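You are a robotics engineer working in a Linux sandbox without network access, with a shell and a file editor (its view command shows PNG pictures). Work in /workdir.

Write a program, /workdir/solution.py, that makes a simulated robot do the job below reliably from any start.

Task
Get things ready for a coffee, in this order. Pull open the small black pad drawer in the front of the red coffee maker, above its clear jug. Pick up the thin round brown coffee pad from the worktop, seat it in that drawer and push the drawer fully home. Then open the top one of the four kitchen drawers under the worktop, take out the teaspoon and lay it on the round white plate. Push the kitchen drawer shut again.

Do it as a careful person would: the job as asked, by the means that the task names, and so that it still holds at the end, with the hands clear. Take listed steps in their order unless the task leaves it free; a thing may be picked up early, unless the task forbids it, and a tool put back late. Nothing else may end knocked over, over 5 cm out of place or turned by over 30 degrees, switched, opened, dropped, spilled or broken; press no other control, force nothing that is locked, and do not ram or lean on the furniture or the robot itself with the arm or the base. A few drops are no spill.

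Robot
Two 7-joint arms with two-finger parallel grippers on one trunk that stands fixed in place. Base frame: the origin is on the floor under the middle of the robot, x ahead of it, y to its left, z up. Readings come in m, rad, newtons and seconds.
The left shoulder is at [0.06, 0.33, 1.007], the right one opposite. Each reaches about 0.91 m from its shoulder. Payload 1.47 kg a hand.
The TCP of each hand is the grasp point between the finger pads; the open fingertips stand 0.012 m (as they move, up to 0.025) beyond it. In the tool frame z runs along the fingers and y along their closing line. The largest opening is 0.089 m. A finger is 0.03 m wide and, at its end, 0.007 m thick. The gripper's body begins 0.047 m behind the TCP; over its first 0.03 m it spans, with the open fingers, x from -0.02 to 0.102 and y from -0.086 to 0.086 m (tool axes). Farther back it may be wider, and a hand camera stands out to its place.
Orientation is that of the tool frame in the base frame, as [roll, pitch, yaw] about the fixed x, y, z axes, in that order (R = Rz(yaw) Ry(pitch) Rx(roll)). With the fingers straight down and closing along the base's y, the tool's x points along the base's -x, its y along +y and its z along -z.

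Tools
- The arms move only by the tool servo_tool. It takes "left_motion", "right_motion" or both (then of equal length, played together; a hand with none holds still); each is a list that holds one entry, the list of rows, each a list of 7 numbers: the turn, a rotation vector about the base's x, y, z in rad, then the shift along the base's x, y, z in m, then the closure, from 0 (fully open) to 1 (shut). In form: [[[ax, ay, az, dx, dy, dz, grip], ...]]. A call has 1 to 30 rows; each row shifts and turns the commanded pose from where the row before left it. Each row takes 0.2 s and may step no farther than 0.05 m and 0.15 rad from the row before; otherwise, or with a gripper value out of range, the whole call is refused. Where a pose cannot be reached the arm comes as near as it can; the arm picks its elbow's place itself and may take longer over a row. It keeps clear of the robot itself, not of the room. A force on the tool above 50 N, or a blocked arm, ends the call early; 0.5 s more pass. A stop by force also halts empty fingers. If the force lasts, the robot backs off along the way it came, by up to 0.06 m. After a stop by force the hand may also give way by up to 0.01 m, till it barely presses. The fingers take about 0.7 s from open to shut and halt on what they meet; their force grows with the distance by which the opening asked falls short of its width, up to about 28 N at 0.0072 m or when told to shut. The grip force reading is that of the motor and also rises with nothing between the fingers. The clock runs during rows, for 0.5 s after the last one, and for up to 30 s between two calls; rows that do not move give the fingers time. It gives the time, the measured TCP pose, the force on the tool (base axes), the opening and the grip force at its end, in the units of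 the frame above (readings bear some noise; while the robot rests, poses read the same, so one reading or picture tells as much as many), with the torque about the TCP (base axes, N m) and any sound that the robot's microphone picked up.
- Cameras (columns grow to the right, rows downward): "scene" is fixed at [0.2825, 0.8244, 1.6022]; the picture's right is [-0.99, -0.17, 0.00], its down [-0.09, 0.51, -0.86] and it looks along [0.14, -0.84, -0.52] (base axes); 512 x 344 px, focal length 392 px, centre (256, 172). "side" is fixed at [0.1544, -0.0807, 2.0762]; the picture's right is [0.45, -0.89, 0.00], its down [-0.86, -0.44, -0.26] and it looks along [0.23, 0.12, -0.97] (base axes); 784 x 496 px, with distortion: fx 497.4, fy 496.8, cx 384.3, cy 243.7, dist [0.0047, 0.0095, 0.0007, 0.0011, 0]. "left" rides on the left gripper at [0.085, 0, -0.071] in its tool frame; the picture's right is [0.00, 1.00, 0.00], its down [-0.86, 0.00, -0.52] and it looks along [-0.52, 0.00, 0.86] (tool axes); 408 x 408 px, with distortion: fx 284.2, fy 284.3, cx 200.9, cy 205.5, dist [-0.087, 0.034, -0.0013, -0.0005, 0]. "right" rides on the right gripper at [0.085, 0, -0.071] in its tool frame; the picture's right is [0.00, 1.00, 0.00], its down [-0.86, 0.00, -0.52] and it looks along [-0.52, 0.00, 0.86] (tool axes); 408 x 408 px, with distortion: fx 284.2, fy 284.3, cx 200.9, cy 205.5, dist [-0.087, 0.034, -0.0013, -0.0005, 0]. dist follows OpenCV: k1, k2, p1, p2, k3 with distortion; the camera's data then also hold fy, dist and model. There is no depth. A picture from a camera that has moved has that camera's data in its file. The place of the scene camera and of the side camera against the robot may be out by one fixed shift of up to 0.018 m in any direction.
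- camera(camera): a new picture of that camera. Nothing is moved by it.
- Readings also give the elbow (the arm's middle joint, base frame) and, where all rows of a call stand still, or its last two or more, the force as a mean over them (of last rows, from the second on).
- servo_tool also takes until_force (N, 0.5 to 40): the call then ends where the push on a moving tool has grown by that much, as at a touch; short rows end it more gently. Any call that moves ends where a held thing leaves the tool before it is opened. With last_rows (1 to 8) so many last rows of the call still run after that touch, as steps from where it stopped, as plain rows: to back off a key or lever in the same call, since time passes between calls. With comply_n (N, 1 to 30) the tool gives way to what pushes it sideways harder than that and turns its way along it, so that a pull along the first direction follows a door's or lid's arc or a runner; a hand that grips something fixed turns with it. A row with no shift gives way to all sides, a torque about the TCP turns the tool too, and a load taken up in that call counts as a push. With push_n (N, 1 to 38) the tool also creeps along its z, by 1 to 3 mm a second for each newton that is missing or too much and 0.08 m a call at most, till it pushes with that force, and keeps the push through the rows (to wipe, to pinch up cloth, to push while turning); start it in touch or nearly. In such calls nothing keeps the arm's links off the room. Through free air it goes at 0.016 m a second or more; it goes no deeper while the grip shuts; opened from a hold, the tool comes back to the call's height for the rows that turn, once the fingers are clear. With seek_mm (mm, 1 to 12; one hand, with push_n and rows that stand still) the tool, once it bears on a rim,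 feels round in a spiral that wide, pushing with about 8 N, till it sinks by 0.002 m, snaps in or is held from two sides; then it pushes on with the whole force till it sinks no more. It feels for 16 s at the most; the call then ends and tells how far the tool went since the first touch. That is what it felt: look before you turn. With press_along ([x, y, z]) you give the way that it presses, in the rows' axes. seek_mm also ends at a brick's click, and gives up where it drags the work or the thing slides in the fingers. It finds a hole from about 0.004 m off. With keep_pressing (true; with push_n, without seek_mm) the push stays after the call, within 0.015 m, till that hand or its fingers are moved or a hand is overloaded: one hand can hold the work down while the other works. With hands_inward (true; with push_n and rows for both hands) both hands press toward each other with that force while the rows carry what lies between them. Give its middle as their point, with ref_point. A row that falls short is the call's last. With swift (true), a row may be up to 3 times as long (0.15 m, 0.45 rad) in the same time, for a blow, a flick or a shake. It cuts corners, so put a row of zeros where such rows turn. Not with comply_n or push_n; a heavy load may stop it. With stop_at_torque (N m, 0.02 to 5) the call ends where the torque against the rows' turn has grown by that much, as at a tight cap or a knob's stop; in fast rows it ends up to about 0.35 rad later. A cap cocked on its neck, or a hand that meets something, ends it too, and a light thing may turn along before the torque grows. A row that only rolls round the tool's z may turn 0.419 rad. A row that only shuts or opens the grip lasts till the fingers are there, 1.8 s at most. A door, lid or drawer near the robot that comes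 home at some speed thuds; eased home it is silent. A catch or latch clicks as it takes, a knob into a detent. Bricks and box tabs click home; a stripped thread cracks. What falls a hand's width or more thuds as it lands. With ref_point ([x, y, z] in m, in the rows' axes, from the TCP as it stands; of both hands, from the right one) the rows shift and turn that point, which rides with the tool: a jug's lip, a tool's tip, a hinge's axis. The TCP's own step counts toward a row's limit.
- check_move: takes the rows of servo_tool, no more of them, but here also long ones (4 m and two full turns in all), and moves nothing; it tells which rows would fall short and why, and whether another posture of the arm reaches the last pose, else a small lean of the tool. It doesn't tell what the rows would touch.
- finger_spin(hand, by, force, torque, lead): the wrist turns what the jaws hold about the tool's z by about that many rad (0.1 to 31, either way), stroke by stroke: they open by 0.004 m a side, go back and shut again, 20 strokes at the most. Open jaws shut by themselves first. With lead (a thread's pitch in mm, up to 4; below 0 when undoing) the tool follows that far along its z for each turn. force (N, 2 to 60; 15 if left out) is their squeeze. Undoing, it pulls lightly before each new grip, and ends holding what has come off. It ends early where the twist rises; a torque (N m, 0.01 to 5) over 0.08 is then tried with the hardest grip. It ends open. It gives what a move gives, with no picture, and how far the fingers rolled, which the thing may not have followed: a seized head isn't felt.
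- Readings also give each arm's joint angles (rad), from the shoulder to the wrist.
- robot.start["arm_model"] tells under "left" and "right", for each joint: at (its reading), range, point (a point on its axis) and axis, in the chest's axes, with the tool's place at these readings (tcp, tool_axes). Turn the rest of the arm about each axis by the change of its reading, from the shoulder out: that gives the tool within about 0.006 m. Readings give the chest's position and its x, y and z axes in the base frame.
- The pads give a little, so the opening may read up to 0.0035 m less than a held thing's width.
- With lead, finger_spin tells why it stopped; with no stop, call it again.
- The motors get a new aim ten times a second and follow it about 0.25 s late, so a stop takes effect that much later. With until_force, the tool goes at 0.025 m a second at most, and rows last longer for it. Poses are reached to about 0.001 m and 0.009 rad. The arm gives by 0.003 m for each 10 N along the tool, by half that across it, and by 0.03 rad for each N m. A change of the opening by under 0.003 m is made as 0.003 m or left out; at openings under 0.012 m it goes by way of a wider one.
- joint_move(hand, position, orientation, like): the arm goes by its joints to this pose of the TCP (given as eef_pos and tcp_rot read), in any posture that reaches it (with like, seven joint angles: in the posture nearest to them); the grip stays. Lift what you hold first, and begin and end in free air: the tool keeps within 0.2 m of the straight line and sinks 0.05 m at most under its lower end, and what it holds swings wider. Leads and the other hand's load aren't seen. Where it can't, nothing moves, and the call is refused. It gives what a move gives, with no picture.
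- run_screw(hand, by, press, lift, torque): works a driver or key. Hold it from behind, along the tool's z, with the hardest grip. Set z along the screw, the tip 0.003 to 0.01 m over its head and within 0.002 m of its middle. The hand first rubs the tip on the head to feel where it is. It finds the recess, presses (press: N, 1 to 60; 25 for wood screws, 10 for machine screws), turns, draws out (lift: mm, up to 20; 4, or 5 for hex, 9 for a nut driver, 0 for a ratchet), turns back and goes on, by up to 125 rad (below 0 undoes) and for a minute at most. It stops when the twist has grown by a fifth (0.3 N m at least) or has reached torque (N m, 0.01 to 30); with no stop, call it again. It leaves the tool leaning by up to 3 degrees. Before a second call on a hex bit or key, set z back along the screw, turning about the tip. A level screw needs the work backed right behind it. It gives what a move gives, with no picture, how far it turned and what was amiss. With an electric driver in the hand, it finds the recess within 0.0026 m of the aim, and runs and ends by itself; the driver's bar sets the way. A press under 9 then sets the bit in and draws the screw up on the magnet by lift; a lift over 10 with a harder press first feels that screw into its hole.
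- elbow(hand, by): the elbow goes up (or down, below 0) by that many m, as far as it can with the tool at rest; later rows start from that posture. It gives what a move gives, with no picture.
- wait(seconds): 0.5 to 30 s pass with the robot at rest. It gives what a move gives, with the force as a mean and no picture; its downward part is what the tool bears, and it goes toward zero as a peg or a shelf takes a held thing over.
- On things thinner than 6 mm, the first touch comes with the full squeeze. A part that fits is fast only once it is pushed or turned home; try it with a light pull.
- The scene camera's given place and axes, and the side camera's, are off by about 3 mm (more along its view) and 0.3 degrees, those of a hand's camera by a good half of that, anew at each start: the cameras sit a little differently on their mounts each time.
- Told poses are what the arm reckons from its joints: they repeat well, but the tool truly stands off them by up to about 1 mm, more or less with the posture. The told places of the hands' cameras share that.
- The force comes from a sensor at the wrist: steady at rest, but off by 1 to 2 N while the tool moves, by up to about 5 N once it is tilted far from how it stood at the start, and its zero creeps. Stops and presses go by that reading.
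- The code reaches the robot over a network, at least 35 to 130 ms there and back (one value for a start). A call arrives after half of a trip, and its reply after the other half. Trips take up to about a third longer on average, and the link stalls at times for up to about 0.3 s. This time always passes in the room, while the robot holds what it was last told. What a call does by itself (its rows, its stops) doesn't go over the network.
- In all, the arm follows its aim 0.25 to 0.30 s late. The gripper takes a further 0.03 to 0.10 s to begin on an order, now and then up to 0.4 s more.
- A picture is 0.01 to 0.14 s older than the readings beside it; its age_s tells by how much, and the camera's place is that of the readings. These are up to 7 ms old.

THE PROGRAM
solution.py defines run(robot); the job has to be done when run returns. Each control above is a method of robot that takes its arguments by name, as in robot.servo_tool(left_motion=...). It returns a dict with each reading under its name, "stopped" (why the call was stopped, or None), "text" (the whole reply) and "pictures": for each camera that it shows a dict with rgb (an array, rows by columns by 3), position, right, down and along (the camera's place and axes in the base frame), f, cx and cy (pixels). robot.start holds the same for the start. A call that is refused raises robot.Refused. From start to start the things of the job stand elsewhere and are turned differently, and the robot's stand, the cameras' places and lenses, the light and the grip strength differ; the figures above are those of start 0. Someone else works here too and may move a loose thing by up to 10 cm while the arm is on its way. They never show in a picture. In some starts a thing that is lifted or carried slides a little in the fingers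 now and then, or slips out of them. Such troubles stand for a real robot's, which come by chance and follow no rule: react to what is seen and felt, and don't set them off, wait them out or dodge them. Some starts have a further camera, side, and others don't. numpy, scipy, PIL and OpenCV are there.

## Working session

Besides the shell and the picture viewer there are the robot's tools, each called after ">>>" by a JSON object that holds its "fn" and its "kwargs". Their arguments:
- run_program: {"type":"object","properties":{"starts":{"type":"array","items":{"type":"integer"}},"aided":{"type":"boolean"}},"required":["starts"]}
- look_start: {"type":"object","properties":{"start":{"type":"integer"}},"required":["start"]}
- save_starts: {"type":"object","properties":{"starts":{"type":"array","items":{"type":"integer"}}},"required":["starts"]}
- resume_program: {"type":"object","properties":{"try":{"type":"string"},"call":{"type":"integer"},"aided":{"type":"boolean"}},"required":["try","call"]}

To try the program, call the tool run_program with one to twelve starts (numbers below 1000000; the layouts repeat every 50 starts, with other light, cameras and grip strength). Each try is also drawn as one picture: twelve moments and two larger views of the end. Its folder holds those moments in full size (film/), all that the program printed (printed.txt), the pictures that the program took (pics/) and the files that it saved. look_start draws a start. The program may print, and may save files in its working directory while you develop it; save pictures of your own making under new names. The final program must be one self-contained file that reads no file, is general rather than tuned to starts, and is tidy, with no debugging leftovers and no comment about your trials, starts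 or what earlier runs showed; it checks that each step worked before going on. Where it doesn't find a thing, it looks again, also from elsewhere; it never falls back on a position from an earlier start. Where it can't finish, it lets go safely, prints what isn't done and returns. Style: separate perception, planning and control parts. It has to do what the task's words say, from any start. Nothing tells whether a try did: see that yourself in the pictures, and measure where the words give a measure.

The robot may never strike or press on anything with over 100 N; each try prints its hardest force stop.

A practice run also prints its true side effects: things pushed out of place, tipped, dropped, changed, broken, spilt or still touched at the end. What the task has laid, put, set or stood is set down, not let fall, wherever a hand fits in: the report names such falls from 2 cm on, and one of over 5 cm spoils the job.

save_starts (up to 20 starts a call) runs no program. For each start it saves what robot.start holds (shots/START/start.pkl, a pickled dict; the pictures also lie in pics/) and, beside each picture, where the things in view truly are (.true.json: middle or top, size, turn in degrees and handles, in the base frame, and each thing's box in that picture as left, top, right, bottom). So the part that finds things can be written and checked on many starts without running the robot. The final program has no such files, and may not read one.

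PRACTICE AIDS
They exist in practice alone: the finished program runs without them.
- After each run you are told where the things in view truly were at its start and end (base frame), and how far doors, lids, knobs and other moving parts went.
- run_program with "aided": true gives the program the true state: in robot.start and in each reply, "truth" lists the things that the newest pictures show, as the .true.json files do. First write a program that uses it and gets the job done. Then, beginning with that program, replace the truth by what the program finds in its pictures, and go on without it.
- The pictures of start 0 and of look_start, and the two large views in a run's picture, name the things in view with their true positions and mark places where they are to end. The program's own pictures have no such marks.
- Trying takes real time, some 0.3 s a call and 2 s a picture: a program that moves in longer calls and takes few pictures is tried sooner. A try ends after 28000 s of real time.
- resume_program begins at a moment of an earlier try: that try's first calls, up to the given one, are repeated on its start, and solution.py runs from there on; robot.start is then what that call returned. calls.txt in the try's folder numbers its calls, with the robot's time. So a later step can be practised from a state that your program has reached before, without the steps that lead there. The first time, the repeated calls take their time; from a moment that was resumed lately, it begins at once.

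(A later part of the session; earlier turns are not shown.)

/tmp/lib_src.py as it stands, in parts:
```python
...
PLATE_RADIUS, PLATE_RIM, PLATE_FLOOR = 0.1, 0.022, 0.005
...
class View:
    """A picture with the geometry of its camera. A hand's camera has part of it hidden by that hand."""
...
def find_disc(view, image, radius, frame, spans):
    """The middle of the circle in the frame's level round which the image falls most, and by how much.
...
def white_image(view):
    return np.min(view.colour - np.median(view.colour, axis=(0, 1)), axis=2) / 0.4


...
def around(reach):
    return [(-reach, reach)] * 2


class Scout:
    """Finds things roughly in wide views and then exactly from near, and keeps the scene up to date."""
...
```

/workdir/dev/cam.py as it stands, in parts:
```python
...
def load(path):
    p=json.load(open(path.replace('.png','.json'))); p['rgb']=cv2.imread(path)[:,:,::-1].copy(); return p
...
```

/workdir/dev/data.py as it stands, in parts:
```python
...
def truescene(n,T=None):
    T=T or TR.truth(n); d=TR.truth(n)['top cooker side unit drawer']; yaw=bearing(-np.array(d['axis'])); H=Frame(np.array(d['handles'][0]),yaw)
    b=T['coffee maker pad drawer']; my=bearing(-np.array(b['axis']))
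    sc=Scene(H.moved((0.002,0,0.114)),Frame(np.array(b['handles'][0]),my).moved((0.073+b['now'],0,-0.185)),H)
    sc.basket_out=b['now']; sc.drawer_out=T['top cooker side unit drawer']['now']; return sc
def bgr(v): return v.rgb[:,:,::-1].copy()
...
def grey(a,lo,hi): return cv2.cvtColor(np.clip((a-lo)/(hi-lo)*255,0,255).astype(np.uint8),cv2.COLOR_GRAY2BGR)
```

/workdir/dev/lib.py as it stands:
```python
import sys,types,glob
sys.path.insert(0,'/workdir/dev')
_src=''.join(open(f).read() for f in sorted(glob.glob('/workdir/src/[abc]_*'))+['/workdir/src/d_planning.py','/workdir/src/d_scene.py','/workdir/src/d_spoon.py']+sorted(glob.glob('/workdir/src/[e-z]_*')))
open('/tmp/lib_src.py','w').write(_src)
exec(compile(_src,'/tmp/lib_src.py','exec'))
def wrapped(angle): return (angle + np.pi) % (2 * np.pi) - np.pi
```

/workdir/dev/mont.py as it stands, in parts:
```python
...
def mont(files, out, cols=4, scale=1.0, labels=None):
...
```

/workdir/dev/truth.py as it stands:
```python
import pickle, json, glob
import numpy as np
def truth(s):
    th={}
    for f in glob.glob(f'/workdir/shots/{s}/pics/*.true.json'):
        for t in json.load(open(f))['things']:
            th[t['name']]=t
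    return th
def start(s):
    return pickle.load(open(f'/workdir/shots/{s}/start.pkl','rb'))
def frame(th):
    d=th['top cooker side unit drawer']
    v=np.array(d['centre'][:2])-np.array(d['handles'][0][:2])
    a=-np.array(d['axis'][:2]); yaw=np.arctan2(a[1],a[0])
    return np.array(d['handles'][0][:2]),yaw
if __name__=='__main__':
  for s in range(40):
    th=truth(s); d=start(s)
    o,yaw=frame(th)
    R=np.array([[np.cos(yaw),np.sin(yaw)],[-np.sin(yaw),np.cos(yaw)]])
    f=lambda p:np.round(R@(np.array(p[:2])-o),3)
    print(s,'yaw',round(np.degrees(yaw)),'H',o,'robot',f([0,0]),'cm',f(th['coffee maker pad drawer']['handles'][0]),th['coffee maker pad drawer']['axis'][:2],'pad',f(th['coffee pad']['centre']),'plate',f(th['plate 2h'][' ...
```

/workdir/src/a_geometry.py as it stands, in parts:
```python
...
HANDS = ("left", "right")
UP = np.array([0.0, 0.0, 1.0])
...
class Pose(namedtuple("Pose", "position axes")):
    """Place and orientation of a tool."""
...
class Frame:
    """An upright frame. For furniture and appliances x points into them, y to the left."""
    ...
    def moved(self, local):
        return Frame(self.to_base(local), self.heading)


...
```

>>> {"fn": "run_program", "kwargs": {"starts": [40,41,42,43,44,45,46,47,48,49]}}

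```text
start 40: the program ran to its end; ended at 385 s after 240 calls; force stops 0; side effects: none; picture: runs/043_start40/film.png
truly, at the start (base frame, m): coffee maker pad drawer middle [0.787, 0.222, 1.09], slid to -0.0 (shut 0.0, open 0.115); coffee pad middle [0.532, 0.156, 0.915], turned 139.0 degrees; coffee basket top [0.796, 0.23, 1.083], turned -45.0 degrees; top cooker side unit drawer middle [0.624, 0.331, 0.778], slid to 0.0 (shut 0.0, open 0.475); plate 2h top [0.774, -0.047, 0.915], turned -52.0 degrees
truly, at the end (base frame, m): coffee maker pad drawer middle [0.788, 0.221, 1.09], slid to 0.0 (shut 0.0, open 0.115); coffee pad middle [0.796, 0.229, 1.089], turned 93.0 degrees; coffee basket top [0.796, 0.229, 1.083], turned -45.0 degrees; top cooker side unit drawer middle [0.624, 0.331, 0.778], slid to 0.0 (shut 0.0, open 0.475); plate 2h top [0.774, -0.047, 0.915], turned -52.0 degrees; kettle lid middle [0.25, 0.838, 1.125], turned to -0.0 degrees (shut 0.0, open 82.0); kettle middle [0.231, 0.858, 1.024], turned 135.0 degrees; mug middle [-0.01, 0.787, 0.956], turned -15.0 degrees; toaster lever middle [0.496, 0.566, 1.036], slid to -0.0 (shut 0.0, open 0.076); kettle base middle [0.253, 0.836, 0.921], turned 135.0 degrees; toaster browning dial middle [0.44, 0.468, 0.948], turned to 100.0 degrees (shut 0.0, open 250.0)
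truly, parts that move: coffee maker pad drawer slides from 0 (shut) to 115 (open) mm: -0 at the start, -0 to 109 on the way, 0 at the end; top cooker side unit drawer slides from 0 (shut) to 475 (open) mm: 0 at the start, 0 to 155.3 on the way, 0 at the end; kettle lid turns from 0 (shut) to 82 (open) degrees: -0 at the start, -0 to -0 on the way, -0 at the end; toaster lever slides from 0 (shut) to 76 (open) mm: -0 at the start, -0 to -0 on the way, -0 at the end; toaster cancel button slides from 0 (shut) to 2 (open) mm: -0 at the start, -0 to -0 on the way, -0 at the end; toaster browning dial turns from 0 (shut) to 250 (open) degrees: 100 at the start, 100 to 100 on the way, 100 at the end; coffee maker switch turns from -10 (shut) to 10 (open) degrees: -10 at the start, -10 to -10 on the way, -10 at the end; coffee maker socket switch turns from -10 (shut) to 10 (open) degrees: 10 at the start, 10 to 10 on the way, 10 at the end
Trying to lay the teaspoon on the plate: the drawer meets the robot's stand before a hand fits in.
Not done: lay the teaspoon on the plate.

start 41: the program ran to its end; ended at 369 s after 217 calls; force stops 0; side effects: none; picture: runs/043_start41/film.png
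truly, at the start (base frame, m): coffee maker pad drawer middle [0.814, -0.1, 1.09], slid to -0.0 (shut 0.0, open 0.115); coffee pad middle [0.586, 0.016, 0.915], turned 85.0 degrees; coffee basket top [0.825, -0.1, 1.083], turned -90.0 degrees; top cooker side unit drawer middle [0.775, 0.093, 0.778], slid to 0.0 (shut 0.0, open 0.475); plate 2h top [0.615, -0.362, 0.915], turned 178.0 degrees
truly, at the end (base frame, m): coffee maker pad drawer middle [0.813, -0.101, 1.09], slid to 0.0 (shut 0.0, open 0.115); coffee pad middle [0.822, -0.098, 1.089], turned 86.0 degrees; top cooker side unit drawer middle [0.775, 0.093, 0.778], slid to 0.0 (shut 0.0, open 0.475); plate 2h top [0.615, -0.362, 0.915], turned 178.0 degrees
truly, parts that move: coffee maker pad drawer slides from 0 (shut) to 115 (open) mm: -0 at the start, -0 to 108.2 on the way, 0 at the end; top cooker side unit drawer slides from 0 (shut) to 475 (open) mm: 0 at the start, 0 to 397.7 on the way, 0 at the end; coffee maker switch turns from -10 (shut) to 10 (open) degrees: -10 at the start, -10 to -10 on the way, -10 at the end; coffee maker socket switch turns from -10 (shut) to 10 (open) degrees: 10 at the start, 10 to 10 on the way, 10 at the end; toaster browning dial turns from 0 (shut) to 250 (open) degrees: 100 at the start, 100 to 100 on the way, 100 at the end; toaster lever slides from 0 (shut) to 76 (open) mm: -0 at the start, -0 to -0 on the way, -0 at the end; second cooker side unit drawer slides from 0 (shut) to 475 (open) mm: 0 at the start, 0 to 0 on the way, 0 at the end; egg boiler switch turns from -10 (shut) to 10 (open) degrees: -10 at the start, -10 to -10 on the way, -10 at the end
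The pad is in the coffee maker and the teaspoon is on the plate.

start 42: the program ran to its end; ended at 419 s after 243 calls; force stops 0; side effects: none; picture: runs/043_start42/film.png
truly, at the start (base frame, m): coffee maker pad drawer middle [0.714, -0.05, 1.09], slid to -0.0 (shut 0.0, open 0.115); coffee pad middle [0.505, 0.082, 0.915], turned 50.0 degrees; coffee basket top [0.725, -0.05, 1.083], turned -90.0 degrees; top cooker side unit drawer middle [0.675, 0.143, 0.778], slid to 0.0 (shut 0.0, open 0.475); plate 2h top [0.55, -0.22, 0.915], turned 0.0 degrees; coffee pad dish middle [0.55, 0.2, 0.922], turned -90.0 degrees; plate middle [0.55, -0.22, 0.921], turned 0.0 degrees
truly, at the end (base frame, m): coffee maker pad drawer middle [0.713, -0.05, 1.09], slid to 0.0 (shut 0.0, open 0.115); coffee pad middle [0.724, -0.049, 1.089], turned -18.0 degrees; top cooker side unit drawer middle [0.675, 0.143, 0.778], slid to 0.0 (shut 0.0, open 0.475); teaspoon middle [0.549, -0.222, 0.927], turned 165.0 degrees; plate 2h top [0.549, -0.22, 0.915], turned 0.0 degrees
truly, parts that move: coffee maker pad drawer slides from 0 (shut) to 115 (open) mm: -0 at the start, -0 to 110.6 on the way, 0 at the end; top cooker side unit drawer slides from 0 (shut) to 475 (open) mm: 0 at the start, 0 to 299.7 on the way, 0 at the end; coffee maker switch turns from -10 (shut) to 10 (open) degrees: -10 at the start, -10 to -10 on the way, -10 at the end; toaster browning dial turns from 0 (shut) to 250 (open) degrees: 100 at the start, 100 to 100 on the way, 100 at the end; toaster cancel button slides from 0 (shut) to 2 (open) mm: -0 at the start, -0 to -0 on the way, -0 at the end; toaster lever slides from 0 (shut) to 76 (open) mm: -0 at the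 start, -0 to -0 on the way, -0 at the end; coffee maker socket switch turns from -10 (shut) to 10 (open) degrees: 10 at the start, 10 to 10 on the way, 10 at the end; second cooker side unit drawer slides from 0 (shut) to 475 (open) mm: 0 at the start, 0 to 0 on the way, 0 at the end
The pad is in the coffee maker and the teaspoon is on the plate.

start 43: the program ran to its end; ended at 344 s after 205 calls; force stops 0; side effects: none; picture: runs/043_start43/film.png
truly, at the start (base frame, m): coffee maker pad drawer middle [0.814, -0.05, 1.09], slid to -0.0 (shut 0.0, open 0.115); coffee pad middle [0.693, 0.061, 0.915], turned 6.0 degrees; coffee basket top [0.825, -0.05, 1.083], turned -90.0 degrees; top cooker side unit drawer middle [0.775, 0.143, 0.778], slid to 0.0 (shut 0.0, open 0.475); plate 2h top [0.624, -0.238, 0.915], turned -88.0 degrees
truly, at the end (base frame, m): coffee maker pad drawer middle [0.814, -0.049, 1.09], slid to 0.0 (shut 0.0, open 0.115); coffee pad middle [0.825, -0.047, 1.089], turned 6.0 degrees; top cooker side unit drawer middle [0.775, 0.143, 0.778], slid to 0.0 (shut 0.0, open 0.475); teaspoon middle [0.624, -0.236, 0.926], turned 139.0 degrees; plate 2h top [0.624, -0.238, 0.915], turned -88.0 degrees
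truly, parts that move: coffee maker pad drawer slides from 0 (shut) to 115 (open) mm: -0 at the start, -0 to 111.2 on the way, 0 at the end; top cooker side unit drawer slides from 0 (shut) to 475 (open) mm: 0 at the start, 0 to 397.1 on the way, 0 at the end; coffee maker switch turns from -10 (shut) to 10 (open) degrees: -10 at the start, -10 to -10 on the way, -10 at the end; coffee maker socket switch turns from -10 (shut) to 10 (open) degrees: 10 at the start, 10 to 10 on the way, 10 at the end; toaster browning dial turns from 0 (shut) to 250 (open) degrees: 100 at the start, 100 to 100 on the way, 100 at the end; toaster lever slides from 0 (shut) to 76 (open) mm: -0 at the start, -0 to -0 on the way, -0 at the end; second cooker side unit drawer slides from 0 (shut) to 475 (open) mm: 0 at the start, 0 to 0 on the way, 0 at the end; third cooker side unit drawer slides from 0 (shut) to 475 (open) mm: 0 at the start, 0 to 0 on the way, 0 at the end
The pad is in the coffee maker and the teaspoon is on the plate.

start 44: the program ran to its end; ended at 506 s after 423 calls; force stops 0; side effects: pad was dropped, not set down; picture: runs/043_start44/film.png
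truly, at the start (base frame, m): coffee maker pad drawer middle [0.764, 0.0, 1.09], slid to -0.0 (shut 0.0, open 0.115); coffee pad middle [0.574, 0.128, 0.915], turned 36.0 degrees; coffee basket top [0.775, 0.0, 1.083], turned -90.0 degrees; top cooker side unit drawer middle [0.725, 0.193, 0.778], slid to 0.0 (shut 0.0, open 0.475); plate 2h top [0.554, -0.083, 0.915], turned 92.0 degrees; tongs middle [0.545, -0.625, 0.925], turned 95.0 degrees
truly, at the end (base frame, m): coffee maker pad drawer middle [0.764, 0.0, 1.09], slid to 0.0 (shut 0.0, open 0.115); coffee pad middle [0.577, 0.181, 0.943], turned -1.0 degrees; top cooker side unit drawer middle [0.725, 0.193, 0.778], slid to 0.0 (shut 0.0, open 0.475); plate 2h top [0.554, -0.083, 0.915], turned 92.0 degrees
truly, parts that move: coffee maker pad drawer slides from 0 (shut) to 115 (open) mm: -0 at the start, -0 to 109.9 on the way, 0 at the end; top cooker side unit drawer slides from 0 (shut) to 475 (open) mm: 0 at the start, 0 to 0 on the way, 0 at the end; egg boiler switch turns from -10 (shut) to 10 (open) degrees: -10 at the start, -10 to -10 on the way, -10 at the end; coffee maker switch turns from -10 (shut) to 10 (open) degrees: -10 at the start, -10 to -10 on the way, -10 at the end; toaster browning dial turns from 0 (shut) to 250 (open) degrees: 100 at the start, 100 to 100 on the way, 100 at the end; toaster lever slides from 0 (shut) to 76 (open) mm: -0 at the start, -0 to -0 on the way, -0 at the end; coffee maker socket switch turns from -10 (shut) to 10 (open) degrees: 10 at the start, 10 to 10 on the way, 10 at the end; second cooker side unit drawer slides from 0 (shut) to 475 (open) mm: 0 at the start, 0 to 0 on the way, 0 at the end
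Trying to seat the coffee pad in its drawer: the pad did not get to the drawer.
Trying to seat the coffee pad in its drawer: the pad is no longer where it was.
Trying to seat the coffee pad in its drawer: the fingers missed the pad.
Trying to seat the coffee pad in its drawer: the coffee pad is nowhere to be seen.
Trying to seat the coffee pad in its drawer: the coffee pad is nowhere to be seen.
Trying to seat the coffee pad in its drawer: the coffee pad is nowhere to be seen.
Trying to seat the coffee pad in its drawer: the coffee pad is nowhere to be seen.
Trying to seat the coffee pad in its drawer: the coffee pad is nowhere to be seen.
Trying to seat the coffee pad in its drawer: the coffee pad is nowhere to be seen.
Not done: seat the coffee pad in its drawer; open the top kitchen drawer; lay the teaspoon on the plate; push the kitchen drawer shut.

start 45: the program ran to its end; ended at 339 s after 200 calls; force stops 0; side effects: none; picture: runs/043_start45/film.png
truly, at the start (base frame, m): coffee maker pad drawer middle [0.764, -0.1, 1.09], slid to -0.0 (shut 0.0, open 0.115); coffee pad middle [0.549, 0.01, 0.915], turned -104.0 degrees; coffee basket top [0.775, -0.1, 1.083], turned -90.0 degrees; top cooker side unit drawer middle [0.725, 0.093, 0.778], slid to 0.0 (shut 0.0, open 0.475); plate 2h top [0.565, -0.288, 0.915], turned -15.0 degrees
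truly, at the end (base frame, m): coffee maker pad drawer middle [0.764, -0.099, 1.09], slid to 0.0 (shut 0.0, open 0.115); coffee pad middle [0.778, -0.099, 1.089], turned -101.0 degrees; top cooker side unit drawer middle [0.725, 0.093, 0.778], slid to 0.0 (shut 0.0, open 0.475); teaspoon middle [0.555, -0.292, 0.926], turned 88.0 degrees; plate 2h top [0.565, -0.288, 0.915], turned -15.0 degrees
truly, parts that move: coffee maker pad drawer slides from 0 (shut) to 115 (open) mm: -0 at the start, -0 to 111 on the way, 0 at the end; top cooker side unit drawer slides from 0 (shut) to 475 (open) mm: 0 at the start, 0 to 348.2 on the way, 0 at the end; egg boiler switch turns from -10 (shut) to 10 (open) degrees: -10 at the start, -10 to -10 on the way, -10 at the end; coffee maker switch turns from -10 (shut) to 10 (open) degrees: -10 at the start, -10 to -10 on the way, -10 at the end; coffee maker socket switch turns from -10 (shut) to 10 (open) degrees: 10 at the start, 10 to 10 on the way, 10 at the end; toaster browning dial turns from 0 (shut) to 250 (open) degrees: 100 at the start, 100 to 100 on the way, 100 at the end; second cooker side unit drawer slides from 0 (shut) to 475 (open) mm: 0 at the start, 0 to 0 on the way, 0 at the end; toaster lever slides from 0 (shut) to 76 (open) mm: -0 at the start, -0 to -0 on the way, -0 at the end
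The pad is in the coffee maker and the teaspoon is on the plate.

start 46: the program ran to its end; ended at 241 s after 162 calls; force stops 0; side effects: none; picture: runs/043_start46/film.png
truly, at the start (base frame, m): coffee maker pad drawer middle [0.469, -0.61, 1.09], slid to -0.0 (shut 0.0, open 0.115); coffee pad middle [0.451, -0.428, 0.915], turned -54.0 degrees; top cooker side unit drawer middle [0.578, -0.447, 0.778], slid to 0.0 (shut 0.0, open 0.475); plate 2h top [0.221, -0.587, 0.915], turned -135.0 degrees; plate middle [0.221, -0.587, 0.921], turned -135.0 degrees; coffee maker switch middle [0.344, -0.683, 0.943], turned to -10.0 degrees (shut -10.0, open 10.0); coffee maker tank middle [0.422, -0.759, 1.01], turned -135.0 degrees; coffee jug middle [0.462, -0.603, 0.992], turned -135.0 degrees; egg boiler switch middle [0.095, -0.889, 0.943], turned to -10.0 degrees (shut -10.0, open 10.0); coffee maker middle [0.458, -0.68, 1.035], turned -135.0 degrees; egg boiler lid middle [0.163, -0.969, 1.023], turned -135.0 degrees
truly, at the end (base frame, m): coffee maker pad drawer middle [0.466, -0.612, 1.09], slid to 0.0 (shut 0.0, open 0.115); coffee pad middle [0.474, -0.622, 1.089], turned 35.0 degrees; top cooker side unit drawer middle [0.578, -0.447, 0.778], slid to 0.0 (shut 0.0, open 0.475); plate 2h top [0.221, -0.587, 0.915], turned -135.0 degrees; plate middle [0.221, -0.587, 0.921], turned -135.0 degrees; coffee maker switch middle [0.342, -0.686, 0.943], turned to -10.0 degrees (shut -10.0, open 10.0); coffee maker tank middle [0.422, -0.761, 1.01], turned -134.0 degrees; coffee jug middle [0.459, -0.605, 0.992], turned -134.0 degrees; coffee maker middle [0.456, -0.682, 1.035], turned -134.0 degrees; egg boiler switch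 middle [0.095, -0.889, 0.943], turned to -10.0 degrees (shut -10.0, open 10.0); egg boiler lid middle [0.163, -0.969, 1.023], turned -135.0 degrees
truly, parts that move: coffee maker pad drawer slides from 0 (shut) to 115 (open) mm: -0 at the start, -0 to 110.5 on the way, 0 at the end; top cooker side unit drawer slides from 0 (shut) to 475 (open) mm: 0 at the start, 0 to 91 on the way, 0 at the end; coffee maker switch turns from -10 (shut) to 10 (open) degrees: -10 at the start, -10 to -10 on the way, -10 at the end; egg boiler switch turns from -10 (shut) to 10 (open) degrees: -10 at the start, -10 to -10 on the way, -10 at the end; coffee maker socket switch turns from -10 (shut) to 10 (open) degrees: 10 at the start, 10 to 10 on the way, 10 at the end; toaster browning dial turns from 0 (shut) to 250 (open) degrees: 100 at the start, 100 to 100 on the way, 100 at the end; toaster cancel button slides from 0 (shut) to 2 (open) mm: -0 at the start, -0 to -0 on the way, -0 at the end; toaster lever slides from 0 (shut) to 76 (open) mm: -0 at the start, -0 to -0 on the way, -0 at the end
Trying to seat the coffee pad in its drawer: the fingers missed the pad.
Trying to lay the teaspoon on the plate: the drawer meets the robot's stand before a hand fits in.
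Not done: lay the teaspoon on the plate.

start 47: the program ran to its end; ended at 1483 s after 1260 calls; force stops 0; side effects: none; picture: runs/043_start47/film.png
truly, at the start (base frame, m): coffee maker pad drawer middle [0.814, -0.05, 1.09], slid to -0.0 (shut 0.0, open 0.115); coffee pad middle [0.663, 0.071, 0.915], turned 163.0 degrees; coffee basket top [0.825, -0.05, 1.083], turned -90.0 degrees; top cooker side unit drawer middle [0.775, 0.143, 0.778], slid to 0.0 (shut 0.0, open 0.475); plate 2h top [0.628, -0.312, 0.915], turned 87.0 degrees
truly, at the end (base frame, m): coffee maker pad drawer middle [0.813, -0.051, 1.09], slid to 0.0 (shut 0.0, open 0.115); coffee pad middle [0.825, -0.051, 1.089], turned 139.0 degrees; coffee basket top [0.825, -0.051, 1.083], turned -90.0 degrees; top cooker side unit drawer middle [0.775, 0.143, 0.778], slid to 0.0 (shut 0.0, open 0.475); teaspoon middle [0.899, 0.035, 0.767], turned -41.0 degrees; plate 2h top [0.628, -0.312, 0.915], turned 87.0 degrees
truly, parts that move: coffee maker pad drawer slides from 0 (shut) to 115 (open) mm: -0 at the start, -0 to 109.3 on the way, 0 at the end; top cooker side unit drawer slides from 0 (shut) to 475 (open) mm: 0 at the start, 0 to 397.6 on the way, 0 at the end; coffee maker switch turns from -10 (shut) to 10 (open) degrees: -10 at the start, -10 to -10 on the way, -10 at the end; toaster browning dial turns from 0 (shut) to 250 (open) degrees: 100 at the start, 100 to 100 on the way, 100 at the end; coffee maker socket switch turns from -10 (shut) to 10 (open) degrees: 10 at the start, 10 to 10 on the way, 10 at the end; toaster lever slides from 0 (shut) to 76 (open) mm: -0 at the start, -0 to -0 on the way, -0 at the end; second cooker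 side unit drawer slides from 0 (shut) to 475 (open) mm: 0 at the start, 0 to 0 on the way, 0 at the end; egg boiler switch turns from -10 (shut) to 10 (open) degrees: -10 at the start, -10 to -10 on the way, -10 at the end
Trying to lay the teaspoon on the plate: the plate is nowhere to be seen.
Trying to lay the teaspoon on the plate: the plate is nowhere to be seen.
Trying to lay the teaspoon on the plate: the plate is nowhere to be seen.
Trying to lay the teaspoon on the plate: the plate is nowhere to be seen.
Trying to lay the teaspoon on the plate: the plate is nowhere to be seen.
Trying to lay the teaspoon on the plate: the plate is nowhere to be seen.
Trying to lay the teaspoon on the plate: the plate is nowhere to be seen.
Trying to lay the teaspoon on the plate: the plate is nowhere to be seen.
Trying to lay the teaspoon on the plate: the plate is nowhere to be seen.
Trying to lay the teaspoon on the plate: the plate is nowhere to be seen.
Trying to lay the teaspoon on the plate: the plate is nowhere to be seen.
Trying to lay the teaspoon on the plate: the plate is nowhere to be seen.
Trying to lay the teaspoon on the plate: the plate is nowhere to be seen.
Trying to lay the teaspoon on the plate: the plate is nowhere to be seen.
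Trying to lay the teaspoon on the plate: the plate is nowhere to be seen.
Not done: lay the teaspoon on the plate.

start 48: the program ran to its end; ended at 365 s after 221 calls; force stops 0; side effects: none; picture: runs/043_start48/film.png
truly, at the start (base frame, m): coffee maker pad drawer middle [0.714, 0.0, 1.09], slid to -0.0 (shut 0.0, open 0.115); coffee pad middle [0.503, 0.103, 0.915], turned -90.0 degrees; coffee basket top [0.725, 0.0, 1.083], turned -90.0 degrees; top cooker side unit drawer middle [0.675, 0.193, 0.778], slid to 0.0 (shut 0.0, open 0.475); plate 2h top [0.55, -0.17, 0.915], turned 0.0 degrees
truly, at the end (base frame, m): coffee maker pad drawer middle [0.714, -0.001, 1.09], slid to 0.0 (shut 0.0, open 0.115); coffee pad middle [0.721, 0.001, 1.089], turned -90.0 degrees; top cooker side unit drawer middle [0.675, 0.193, 0.778], slid to 0.0 (shut 0.0, open 0.475); teaspoon middle [0.55, -0.168, 0.927], turned 171.0 degrees; plate 2h top [0.55, -0.17, 0.915], turned 0.0 degrees
truly, parts that move: coffee maker pad drawer slides from 0 (shut) to 115 (open) mm: -0 at the start, -0 to 110 on the way, 0 at the end; top cooker side unit drawer slides from 0 (shut) to 475 (open) mm: 0 at the start, 0 to 299.3 on the way, 0 at the end; coffee maker switch turns from -10 (shut) to 10 (open) degrees: -10 at the start, -10 to -10 on the way, -10 at the end; toaster browning dial turns from 0 (shut) to 250 (open) degrees: 100 at the start, 100 to 100 on the way, 100 at the end; toaster lever slides from 0 (shut) to 76 (open) mm: -0 at the start, -0 to -0 on the way, -0 at the end; coffee maker socket switch turns from -10 (shut) to 10 (open) degrees: 10 at the start, 10 to 10 on the way, 10 at the end; second cooker side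 unit drawer slides from 0 (shut) to 475 (open) mm: 0 at the start, 0 to 0 on the way, 0 at the end; third cooker side unit drawer slides from 0 (shut) to 475 (open) mm: 0 at the start, 0 to 0 on the way, 0 at the end
The pad is in the coffee maker and the teaspoon is on the plate.

start 49: the program ran to its end; ended at 334 s after 201 calls; force stops 0; side effects: none; picture: runs/043_start49/film.png
truly, at the start (base frame, m): coffee maker pad drawer middle [0.764, -0.1, 1.09], slid to -0.0 (shut 0.0, open 0.115); coffee pad middle [0.542, 0.012, 0.915], turned 134.0 degrees; coffee basket top [0.775, -0.1, 1.083], turned -90.0 degrees; top cooker side unit drawer middle [0.725, 0.093, 0.778], slid to 0.0 (shut 0.0, open 0.475); plate 2h top [0.573, -0.194, 0.915], turned 90.0 degrees
truly, at the end (base frame, m): coffee maker pad drawer middle [0.763, -0.099, 1.09], slid to 0.0 (shut 0.0, open 0.115); coffee pad middle [0.774, -0.096, 1.089], turned 134.0 degrees; top cooker side unit drawer middle [0.725, 0.093, 0.778], slid to 0.0 (shut 0.0, open 0.475); teaspoon middle [0.573, -0.192, 0.927], turned -37.0 degrees; plate 2h top [0.573, -0.194, 0.915], turned 90.0 degrees
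truly, parts that move: coffee maker pad drawer slides from 0 (shut) to 115 (open) mm: -0 at the start, -0 to 111.6 on the way, 0 at the end; top cooker side unit drawer slides from 0 (shut) to 475 (open) mm: 0 at the start, 0 to 347.6 on the way, 0 at the end; egg boiler switch turns from -10 (shut) to 10 (open) degrees: -10 at the start, -10 to -10 on the way, -10 at the end; coffee maker switch turns from -10 (shut) to 10 (open) degrees: -10 at the start, -10 to -10 on the way, -10 at the end; coffee maker socket switch turns from -10 (shut) to 10 (open) degrees: 10 at the start, 10 to 10 on the way, 10 at the end; toaster browning dial turns from 0 (shut) to 250 (open) degrees: 100 at the start, 100 to 100 on the way, 100 at the end; second cooker side unit drawer slides from 0 (shut) to 475 (open) mm: 0 at the start, 0 to 0 on the way, 0 at the end; toaster lever slides from 0 (shut) to 76 (open) mm: -0 at the start, -0 to -0 on the way, -0 at the end
The pad is in the coffee maker and the teaspoon is on the plate.
```

```bash
cd /workdir; ls runs/043_start47/pics | grep png | head -40 | tr '\n' ' '; echo; ls runs/043_start44/pics | grep png | head -40 | tr '\n' ' '; cat dev/mont.py; cat runs/043_start47/pics/$(ls runs/043_start47/pics | grep json | sed -n 20p)
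```

```text
000_left.png 000_right.png 000_scene.png 000_side.png 002_left.png 004_left.png 006_right.png 008_right.png 017_right.png 024_left.png 045_left.png 051_left.png 058_left.png 078_left.png 098_left.png 1001_right.png 1005_right.png 1009_right.png 1013_right.png 1017_right.png 1021_right.png 1023_scene.png 1024_side.png 1034_right.png 103_left.png 1041_left.png 1047_right.png 1051_right.png 1054_scene.png 1055_side.png 1061_left.png 1066_left.png 1072_right.png 1076_right.png 1080_right.png 1084_right.png 1088_right.png 1092_right.png 1096_right.png 1099_scene.png 
000_left.png 000_right.png 000_scene.png 000_side.png 002_left.png 004_left.png 006_right.png 008_right.png 020_right.png 028_left.png 049_left.png 054_left.png 061_left.png 078_left.png 084_left.png 090_left.png 097_left.png 103_left.png 109_left.png 125_left.png 131_left.png 135_left.png 139_left.png 143_left.png 147_scene.png 148_side.png 152_right.png 160_left.png 164_scene.png 165_side.png 172_left.png 178_right.png 185_right.png 190_right.png 196_right.png 200_scene.png 201_side.png 207_right.png 215_left.png 217_scene.png import sys, cv2, numpy as np
def mont(files, out, cols=4, scale=1.0, labels=None):
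    ims=[cv2.imread(f) if isinstance(f,str) else f for f in files]
    ims=[cv2.resize(i,None,fx=scale,fy=scale,interpolation=cv2.INTER_CUBIC if scale>1 else cv2.INTER_AREA) for i in ims]
    h=max(i.shape[0] for i in ims); w=max(i.shape[1] for i in ims)
    rows=(len(ims)+cols-1)//cols
    M=np.zeros((rows*h,cols*w,3),np.uint8)
    for k,i in enumerate(ims):
        r,c=divmod(k,cols)
        M[r*h:r*h+i.shape[0],c*w:c*w+i.shape[1]]=i
        lab=labels[k] if labels else (files[k][-28:] if isinstance(files[k],str) else str(k))
        cv2.putText(M,lab,(c*w+3,r*h+14),cv2.FONT_HERSHEY_SIMPLEX,0.45,(0,255,255),1)
    cv2.imwrite(out,M)
if __name__=='__main__':
    mont(sys.argv[4:],sys.argv[1],int(sys.argv[2]),float(sys.argv[3]))
{"position": [0.5123, -0.3163, 1.2006], "right": [0.0007, 1.0, -0.0058], "down": [0.9252, 0.0015, 0.3796], "along": [0.3796, -0.0056, -0.9252], "f": 284.2, "cx": 200.9, "cy": 205.5, "fy": 284.3, "dist": [-0.087, 0.034, -0.0013, -0.0005, 0], "model": "radial", "age_s": 0.042}
```

>>> {"fn": "save_starts", "kwargs": {"starts": [40,41,42,43,44,45,46,47,48,49]}}

```text
shots/40: start.pkl, pics/000_scene.true.json, pics/000_right.true.json, pics/000_left.true.json, pics/000_side.true.json
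shots/41: start.pkl, pics/000_scene.true.json, pics/000_right.true.json, pics/000_left.true.json, pics/000_side.true.json
shots/42: start.pkl, pics/000_scene.true.json, pics/000_right.true.json, pics/000_left.true.json, pics/000_side.true.json
shots/43: start.pkl, pics/000_scene.true.json, pics/000_right.true.json, pics/000_left.true.json, pics/000_side.true.json
shots/44: start.pkl, pics/000_scene.true.json, pics/000_right.true.json, pics/000_left.true.json, pics/000_side.true.json
shots/45: start.pkl, pics/000_scene.true.json, pics/000_right.true.json, pics/000_left.true.json, pics/000_side.true.json
shots/46: start.pkl, pics/000_scene.true.json, pics/000_right.true.json, pics/000_left.true.json, pics/000_side.true.json
shots/47: start.pkl, pics/000_scene.true.json, pics/000_right.true.json, pics/000_left.true.json, pics/000_side.true.json
shots/48: start.pkl, pics/000_scene.true.json, pics/000_right.true.json, pics/000_left.true.json, pics/000_side.true.json
shots/49: start.pkl, pics/000_scene.true.json, pics/000_right.true.json, pics/000_left.true.json, pics/000_side.true.json
```

```bash
cd /workdir; cat >> dev/data.py <<'EOF'
def picview(f):
    import json
    p=json.load(open(f[:-4]+'.json')); p['rgb']=cv2.imread(f)[:,:,::-1].copy(); cam=f.split('_')[-1][:-4]
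    if cam in HANDS:
        ax=np.column_stack([p['right'],p['down'],p['along']]); m=np.column_stack([[0,1,0],[-0.857,0,-0.515],[-0.515,0,0.857]])
        R=ax@m.T; v=View(p,Pose(np.array(p['position'])-R@[0.085,0,-0.071],R),0.089)
    else: v=View(p)
    v.rgb=p['rgb']; v.cam=cam; v.f=f; return v
def pics(run): return sorted(glob.glob(f'/workdir/runs/{run}/pics/*.png'),key=lambda f:int(f.split('/')[-1].split('_')[0]))
EOF
cat > /tmp/p.py <<'EOF'
import sys; sys.path.insert(0,'/workdir/dev')
from data import *
fs=pics('043_start47'); sc=truescene(47); P=np.array(TR.truth(47)['plate 2h']['top'])
ims=[];lab=[]
for f in fs[:4]+fs[19:31]:
    v=picview(f); im=white_image(v)
    pl=Frame(P-0.005*UP,0.0)
    m,fall=find_disc(v,im,PLATE_RADIUS,pl.moved((0,0,PLATE_RIM)),around(0.12))
    m2,fall2=find_disc(v,im,PLATE_RADIUS,sc.kitchen.moved((0,0,PLATE_RIM)),Scout.WORKTOP)
    print(f[-14:],np.round(m-P,3),round(fall,2),np.round(m2-P,3),round(fall2,2))
    if len(ims)<12 and f in fs[19:]:
        ims+= [bgr(v),grey(im,-1,2)]; lab+=[f[-14:],'']
mont(ims[:8],'/workdir/view/a.png',4,0.7,lab)
EOF
python3 /tmp/p.py
```

```text
/000_scene.png [-0.001 -0.025  0.017] 0.91 [ 0.    -0.026  0.017] 0.92
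s/000_left.png [0.002 0.002 0.017] 0.51 [ 0.    -0.002  0.017] 0.51
/000_right.png [-0.004 -0.001  0.017] 0.36 [0.411 0.091 0.017] 0.48
s/000_side.png [ 0.002 -0.004  0.017] 0.98 [ 0.003 -0.005  0.017] 0.99
s/123_side.png [ 0.005 -0.004  0.017] 0.99 [ 0.003 -0.005  0.017] 0.99
/127_right.png [0.218 0.11  0.017] 0.31 [0.405 0.103 0.017] 0.46
s/138_left.png [0.014 0.158 0.017] 0.34 [0.225 0.139 0.017] 0.32
s/142_left.png [-0.22  -0.22   0.017] 0.0 [-0.021  0.556  0.017] 0.22
/151_right.png [-0.22  -0.22   0.017] 0.0 [0.03  0.292 0.017] 0.18
/187_right.png [0.014 0.155 0.017] 0.22 [ 0.423 -0.002  0.017] 0.35
/191_right.png [0.014 0.155 0.017] 0.23 [0.276 0.196 0.017] 0.32
/194_scene.png [-0.001 -0.025  0.017] 0.95 [ 0.    -0.026  0.017] 0.96
s/195_side.png [ 0.005 -0.004  0.017] 0.99 [ 0.003 -0.005  0.017] 0.99
/201_right.png [0.218 0.11  0.017] 0.3 [0.408 0.103 0.017] 0.43
s/207_left.png [0.014 0.161 0.017] 0.34 [0.21  0.721 0.017] 0.29
/213_right.png [0.014 0.152 0.017] 0.23 [ 0.423 -0.002  0.017] 0.34
```

View /workdir/view/a.png

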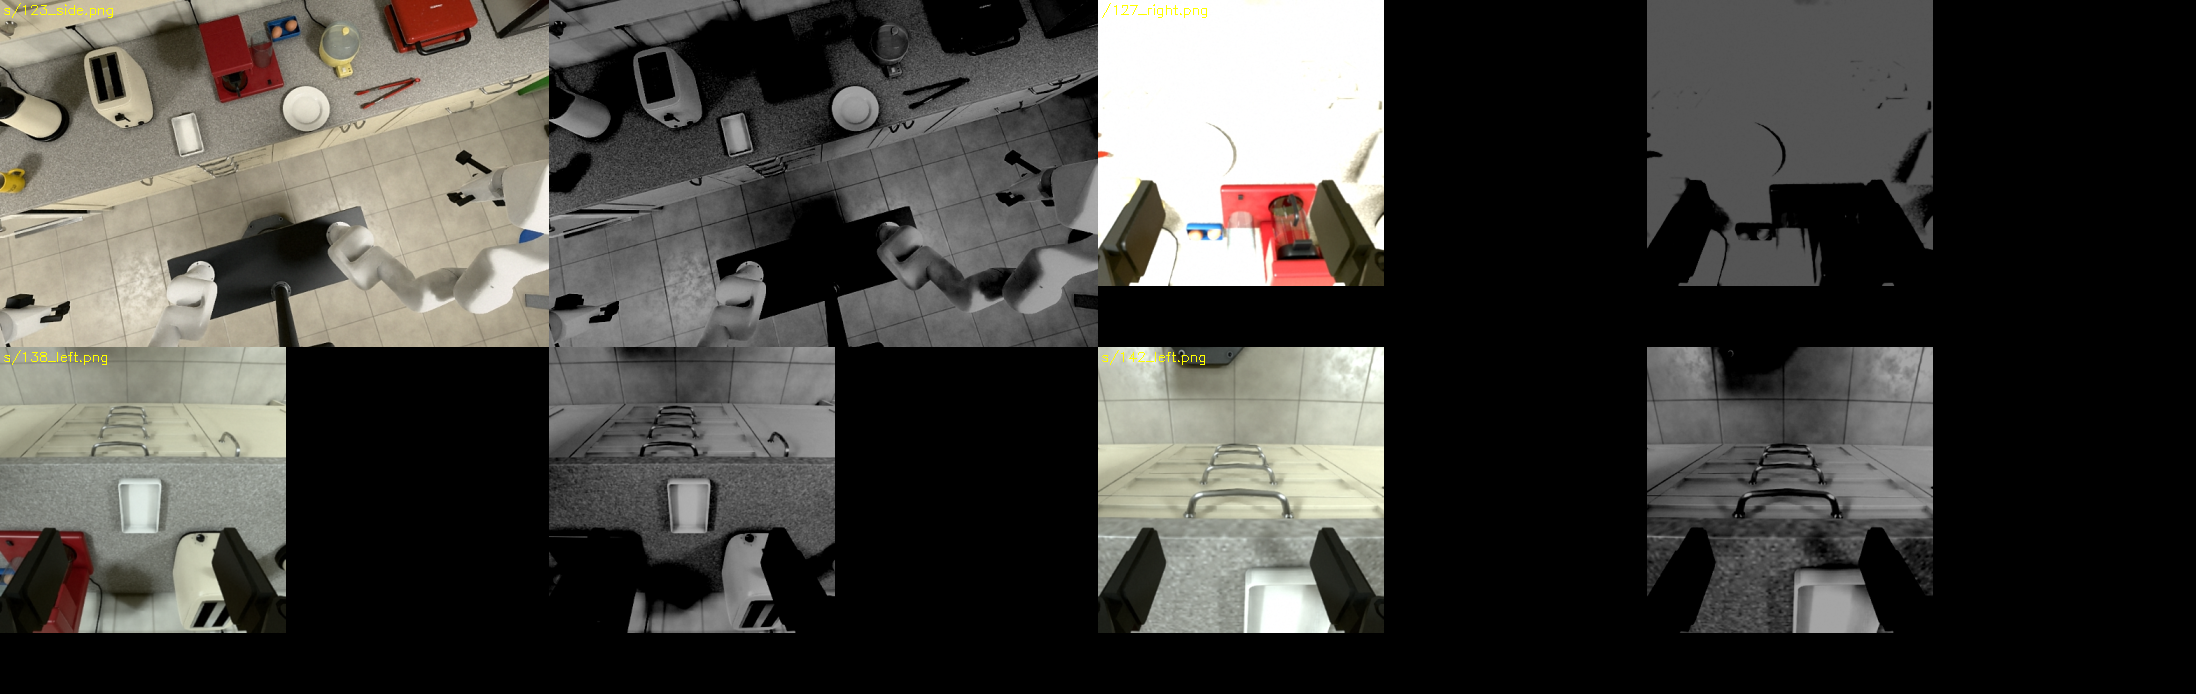

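```bash
cd /workdir; ls; wc -l src/*.py; cat src/f_scout.py
```

```text
__pycache__
dev
old
pics
runs
shots
solution.py
src
start0
view
   138 src/a_geometry.py
   116 src/b_shapes.py
   446 src/c_perception.py
   178 src/d_planning.py
   263 src/d_scene.py
   126 src/d_spoon.py
   216 src/e_control.py
   194 src/f_scout.py
   314 src/g_job.py
  1991 total


# ======================================================================================
# Looking: where to point the cameras, and what to conclude from their pictures
# ======================================================================================

def around(reach):
    return [(-reach, reach)] * 2


class Scout:
    """Finds things roughly in wide views and then exactly from near, and keeps the scene up to date."""
    WORKTOP = (0.0, 0.45), (-0.9, 0.9)
    NEARBY = around(0.12)  # a loose thing may have been moved meanwhile
    HINT, SURE = 0.11, 0.21  # scores of a match with the spoon's shape

    def __init__(self, mover, pictures):
        self.mover, self.arms, self.scene = mover, mover.arms, mover.scene
        self.fixed = [camera for camera in pictures if camera not in HANDS]
        self.wide = [self.arms.seen(camera, pictures[camera]) for camera in (*HANDS, *self.fixed)]
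        self.last_seen = {}

    def look(self, frame, target, *eyes):
        view = self.mover.view(frame.to_base(target), frame.to_base(eyes))
        if view is None:
            raise Trouble("no hand gets to where its camera has to look from")
        return view

    def surveys(self):
        """Sets of wide views: those at hand, and then new ones from other places along the worktop."""
        yield self.wide
        kitchen = self.scene.kitchen
        for places in ((-0.2, 0.2), (0.45, 0.0, -0.45)):
            self.mover.park_both()
            views = [self.arms.view(camera) for camera in self.fixed]
            for y in np.add(places, kitchen.to_local(BASE.origin)[1]):
                eyes = kitchen.to_base([(-0.22, y, 0.4), (-0.28, y, 0.33)])
                views.append(self.mover.view(kitchen.to_base((0.08, y, 0)), eyes))
            self.wide = [view for view in views[::-1] if view]
            yield self.wide

    def seek(self, name, spot, confirm):
        """Try where a thing was last seen, then the places that spot(views) gives, till confirm(place) finds it."""
        def places():
            yield self.last_seen.get(name)
            for views in self.surveys():
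                yield from spot(views)

        for place in places():
            with suppress(Trouble):
                if place is not None and (found := confirm(place)) is not None:
                    self.last_seen[name] = found
                    return found
        raise Trouble(f"the {name} is nowhere to be seen")

    def worktop(self):
        """Find the worktop's edge from where the hands start. It has to leave room for the robot's stand."""
        for tilt, shift in ((0, -0.06), (-25, 0.06), (50, -0.06)):
            pairs = []
            for hand in HANDS:
                position, axes = self.arms.pose(hand)
                first = Pose(position, turn("y", rad(tilt)) @ axes)
                pairs.append([self.arms.view_from(hand, pose) for pose in (first, first.shifted((shift, 0, 0)))])
            kitchen = find_worktop(pairs)
            if kitchen and kitchen.to_local(block(STAND[0].low, STAND[0].high, 0.0))[:, 0].max() < 0.06:
                self.scene.kitchen = refine_edge([view for pair in pairs for view in pair], kitchen)
                return self.mover.park_both()
        raise Trouble("the worktop is nowhere to be seen")

    def maker(self):
        """Find the coffee maker, and how far its basket is out."""
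        def confirm(maker):
            self.scene.maker = maker
            views = [self.look(maker, (-0.05, -0.02, 0.13), (-0.36, y, 0.34), (-0.42, y, 0.3)) for y in (-0.08, 0.08)]
            maker = find_maker(views, kitchen)
            maker = maker and refine_maker(views, maker)
            basket = maker and find_basket(views[-1], maker)
            if basket:
                self.scene.maker, self.scene.basket_out = maker, -maker.to_local(basket.origin)[0]
                self.scene.kitchen = kitchen.moved(kitchen.to_local(maker.origin) * UP)
                return maker
            return None

        kitchen = self.scene.kitchen
        self.seek("coffee maker", lambda views: [find_maker(views, kitchen)], confirm)

    def basket(self):
        """Look into the basket from near; gives where the pad lies in or on it, or None."""
        for aside in (0.0, 0.06):
            maker = self.scene.maker
            eyes = (-0.245, aside, 0.38), (-0.3, aside, 0.36), (-0.36, aside, 0.34)
            view = self.look(maker, (-0.1, 0, BASKET_FLOOR), *eyes)
            if basket := find_basket(view, maker):
                x, y, _ = maker.to_local(basket.origin)
                self.scene.maker, self.scene.basket_out = maker.moved((0, y, 0)), -x
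                inside = view.within(basket.to_base(block(*BASKET_BOWL, 0.0)))
                return find_pad(inside, basket.moved(BASKET_FLOOR * UP), around(0.03), 0.25)
            self.maker()
        raise Trouble("the pad drawer is not to be seen")

    def on_worktop(self, point):
        return Frame(np.append(point[:2], self.scene.kitchen.origin[2]), self.scene.kitchen.heading)

    def pad(self):
        """The point under the pad, and points on the rims of the things round it."""
        def spot(wide):
            return (find_pad(view, kitchen, self.WORKTOP, 0.55) for view in wide)

        def confirm(point):
            place = self.on_worktop(point)
            eyes = clear_eyes(place, place.to_base(PAD_BODY), self.scene.screens(place.origin))
            views.append(self.look(place, (0, 0, 0), *eyes))
            return find_pad(views[-1], place, self.NEARBY, 0.45)

        views, kitchen = [], self.scene.kitchen
        pad = self.seek("coffee pad", spot, confirm)
        return pad, find_rims(views[-1], kitchen, pad, self.scene.basket_boxes())

    def pad_ahead(self, hand, pad):
        """The pad's place as the hand that is about to take it sees it, or None."""
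        return find_pad(self.arms.view(hand), self.on_worktop(pad), self.NEARBY, 0.4)

    def plate(self):
        """Find the plate; gives the spoon's frame if that lies on it."""
        def spot(wide):
            return (find_plate(view, self.scene.kitchen, self.WORKTOP, 0.55) for view in wide)

        def confirm(place):
            views.append(self.look(self.on_worktop(place), (0, 0, 0), (-0.12, 0, 0.29), (-0.22, 0, 0.3)))
            return find_plate(views[-1], self.on_worktop(place), self.NEARBY, 0.5)

        views = []
        plate = self.on_worktop(self.seek("plate", spot, confirm)).moved(PLATE_FLOOR * UP)
        self.scene.plate = plate.origin
        inside = views[-1].within(plate.to_base(PLATE_BODY * (0.95, 0.95, 1)))
        return find_spoon([inside], plate, around(0.15), [], self.SURE)

    def plate_below(self, hand):
        """The plate's middle as the hand over it sees it, or else as a fixed camera does."""
        for camera in (hand, *self.fixed):
            middle = find_plate(self.arms.view(camera), self.on_worktop(self.scene.plate), self.NEARBY, 0.4)
            if middle is not None:
                return middle + PLATE_FLOOR * UP
        raise Trouble("the plate is no longer where it was")

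    def handle_views(self, handle):
        return [self.look(handle, (0, 0, 0), (-0.12, 0, 0.28), (-0.16, 0, 0.28)),
                self.look(handle, (0, 0, -0.02), (-0.2, 0, 0.1), (-0.2, 0, 0.15), (-0.13, 0, 0.15))]

    def handle(self):
        """Find the handle of the top drawer, which is shut."""
        self.scene.handle = self.seek("top drawer", lambda views: [find_handle(views, self.scene.kitchen)],
                                      lambda handle: refine_handle(self.handle_views(handle), handle))
        self.scene.kitchen = self.scene.handle.moved((0.002, 0, BAR_DEPTH))

    def drawer(self):
        """See how far the kitchen drawer is out."""
        handle = find_drawer(self.handle_views(self.scene.drawer()), self.scene.handle)
        if handle is None:
            raise Trouble("the drawer's handle is not to be seen")
        self.scene.drawer_out = -self.scene.handle.to_local(handle.origin)[0]

    def spoon_near(self, spoon, least):
        """The spoon's frame from a near view that would show all of it if it lay there, or None."""
        place, screens = Frame(spoon.origin, self.scene.kitchen.heading), self.scene.screens(spoon.origin)
        with suppress(Trouble):
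            view = self.look(place, (0, 0, 0), *clear_eyes(place, spoon.to_base(SPOON_OUTLINE), screens))
            return find_spoon([view], place, self.scene.spans(place.origin, 0.15), screens, least)
        return None

    def glimpses(self, expected):
        """Frames at which the spoon may lie: where it is expected, on the drawer's floor, and near the plate."""
        scene = self.scene
        yield expected
        floor = scene.handle.moved(TRAY_FLOOR * UP)
        front = max(-0.27, TRAY_FRONT - scene.drawer_out)
        for middle, height in ((front / 2 + 0.02, 0.337), (0.12, 0.2)):
            with suppress(Trouble):
                views = [self.look(floor, (middle, y, 0), (front, y, height), (front + 0.05, y, height))
                         for y in (-0.11, 0.11)]
                yield find_spoon(views, floor, scene.spans(floor.origin, 1.0), scene.screens(floor.origin), self.HINT)
        for aside in (0.12, -0.12) if expected else ():
            y = scene.kitchen.to_local(scene.plate)[1] + aside
            yield self.spoon_near(scene.kitchen.moved((0.1, y, 0)), self.HINT)

    def spoon(self, expected):
        """The spoon's frame, or None."""
        for place in filter(None, self.glimpses(expected)):
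            spoon = self.spoon_near(place, self.SURE)
            if spoon and np.linalg.norm(spoon.origin - place.origin) > 0.04:
                spoon = self.spoon_near(spoon, self.SURE)
            if spoon:
                return spoon
        return None
```

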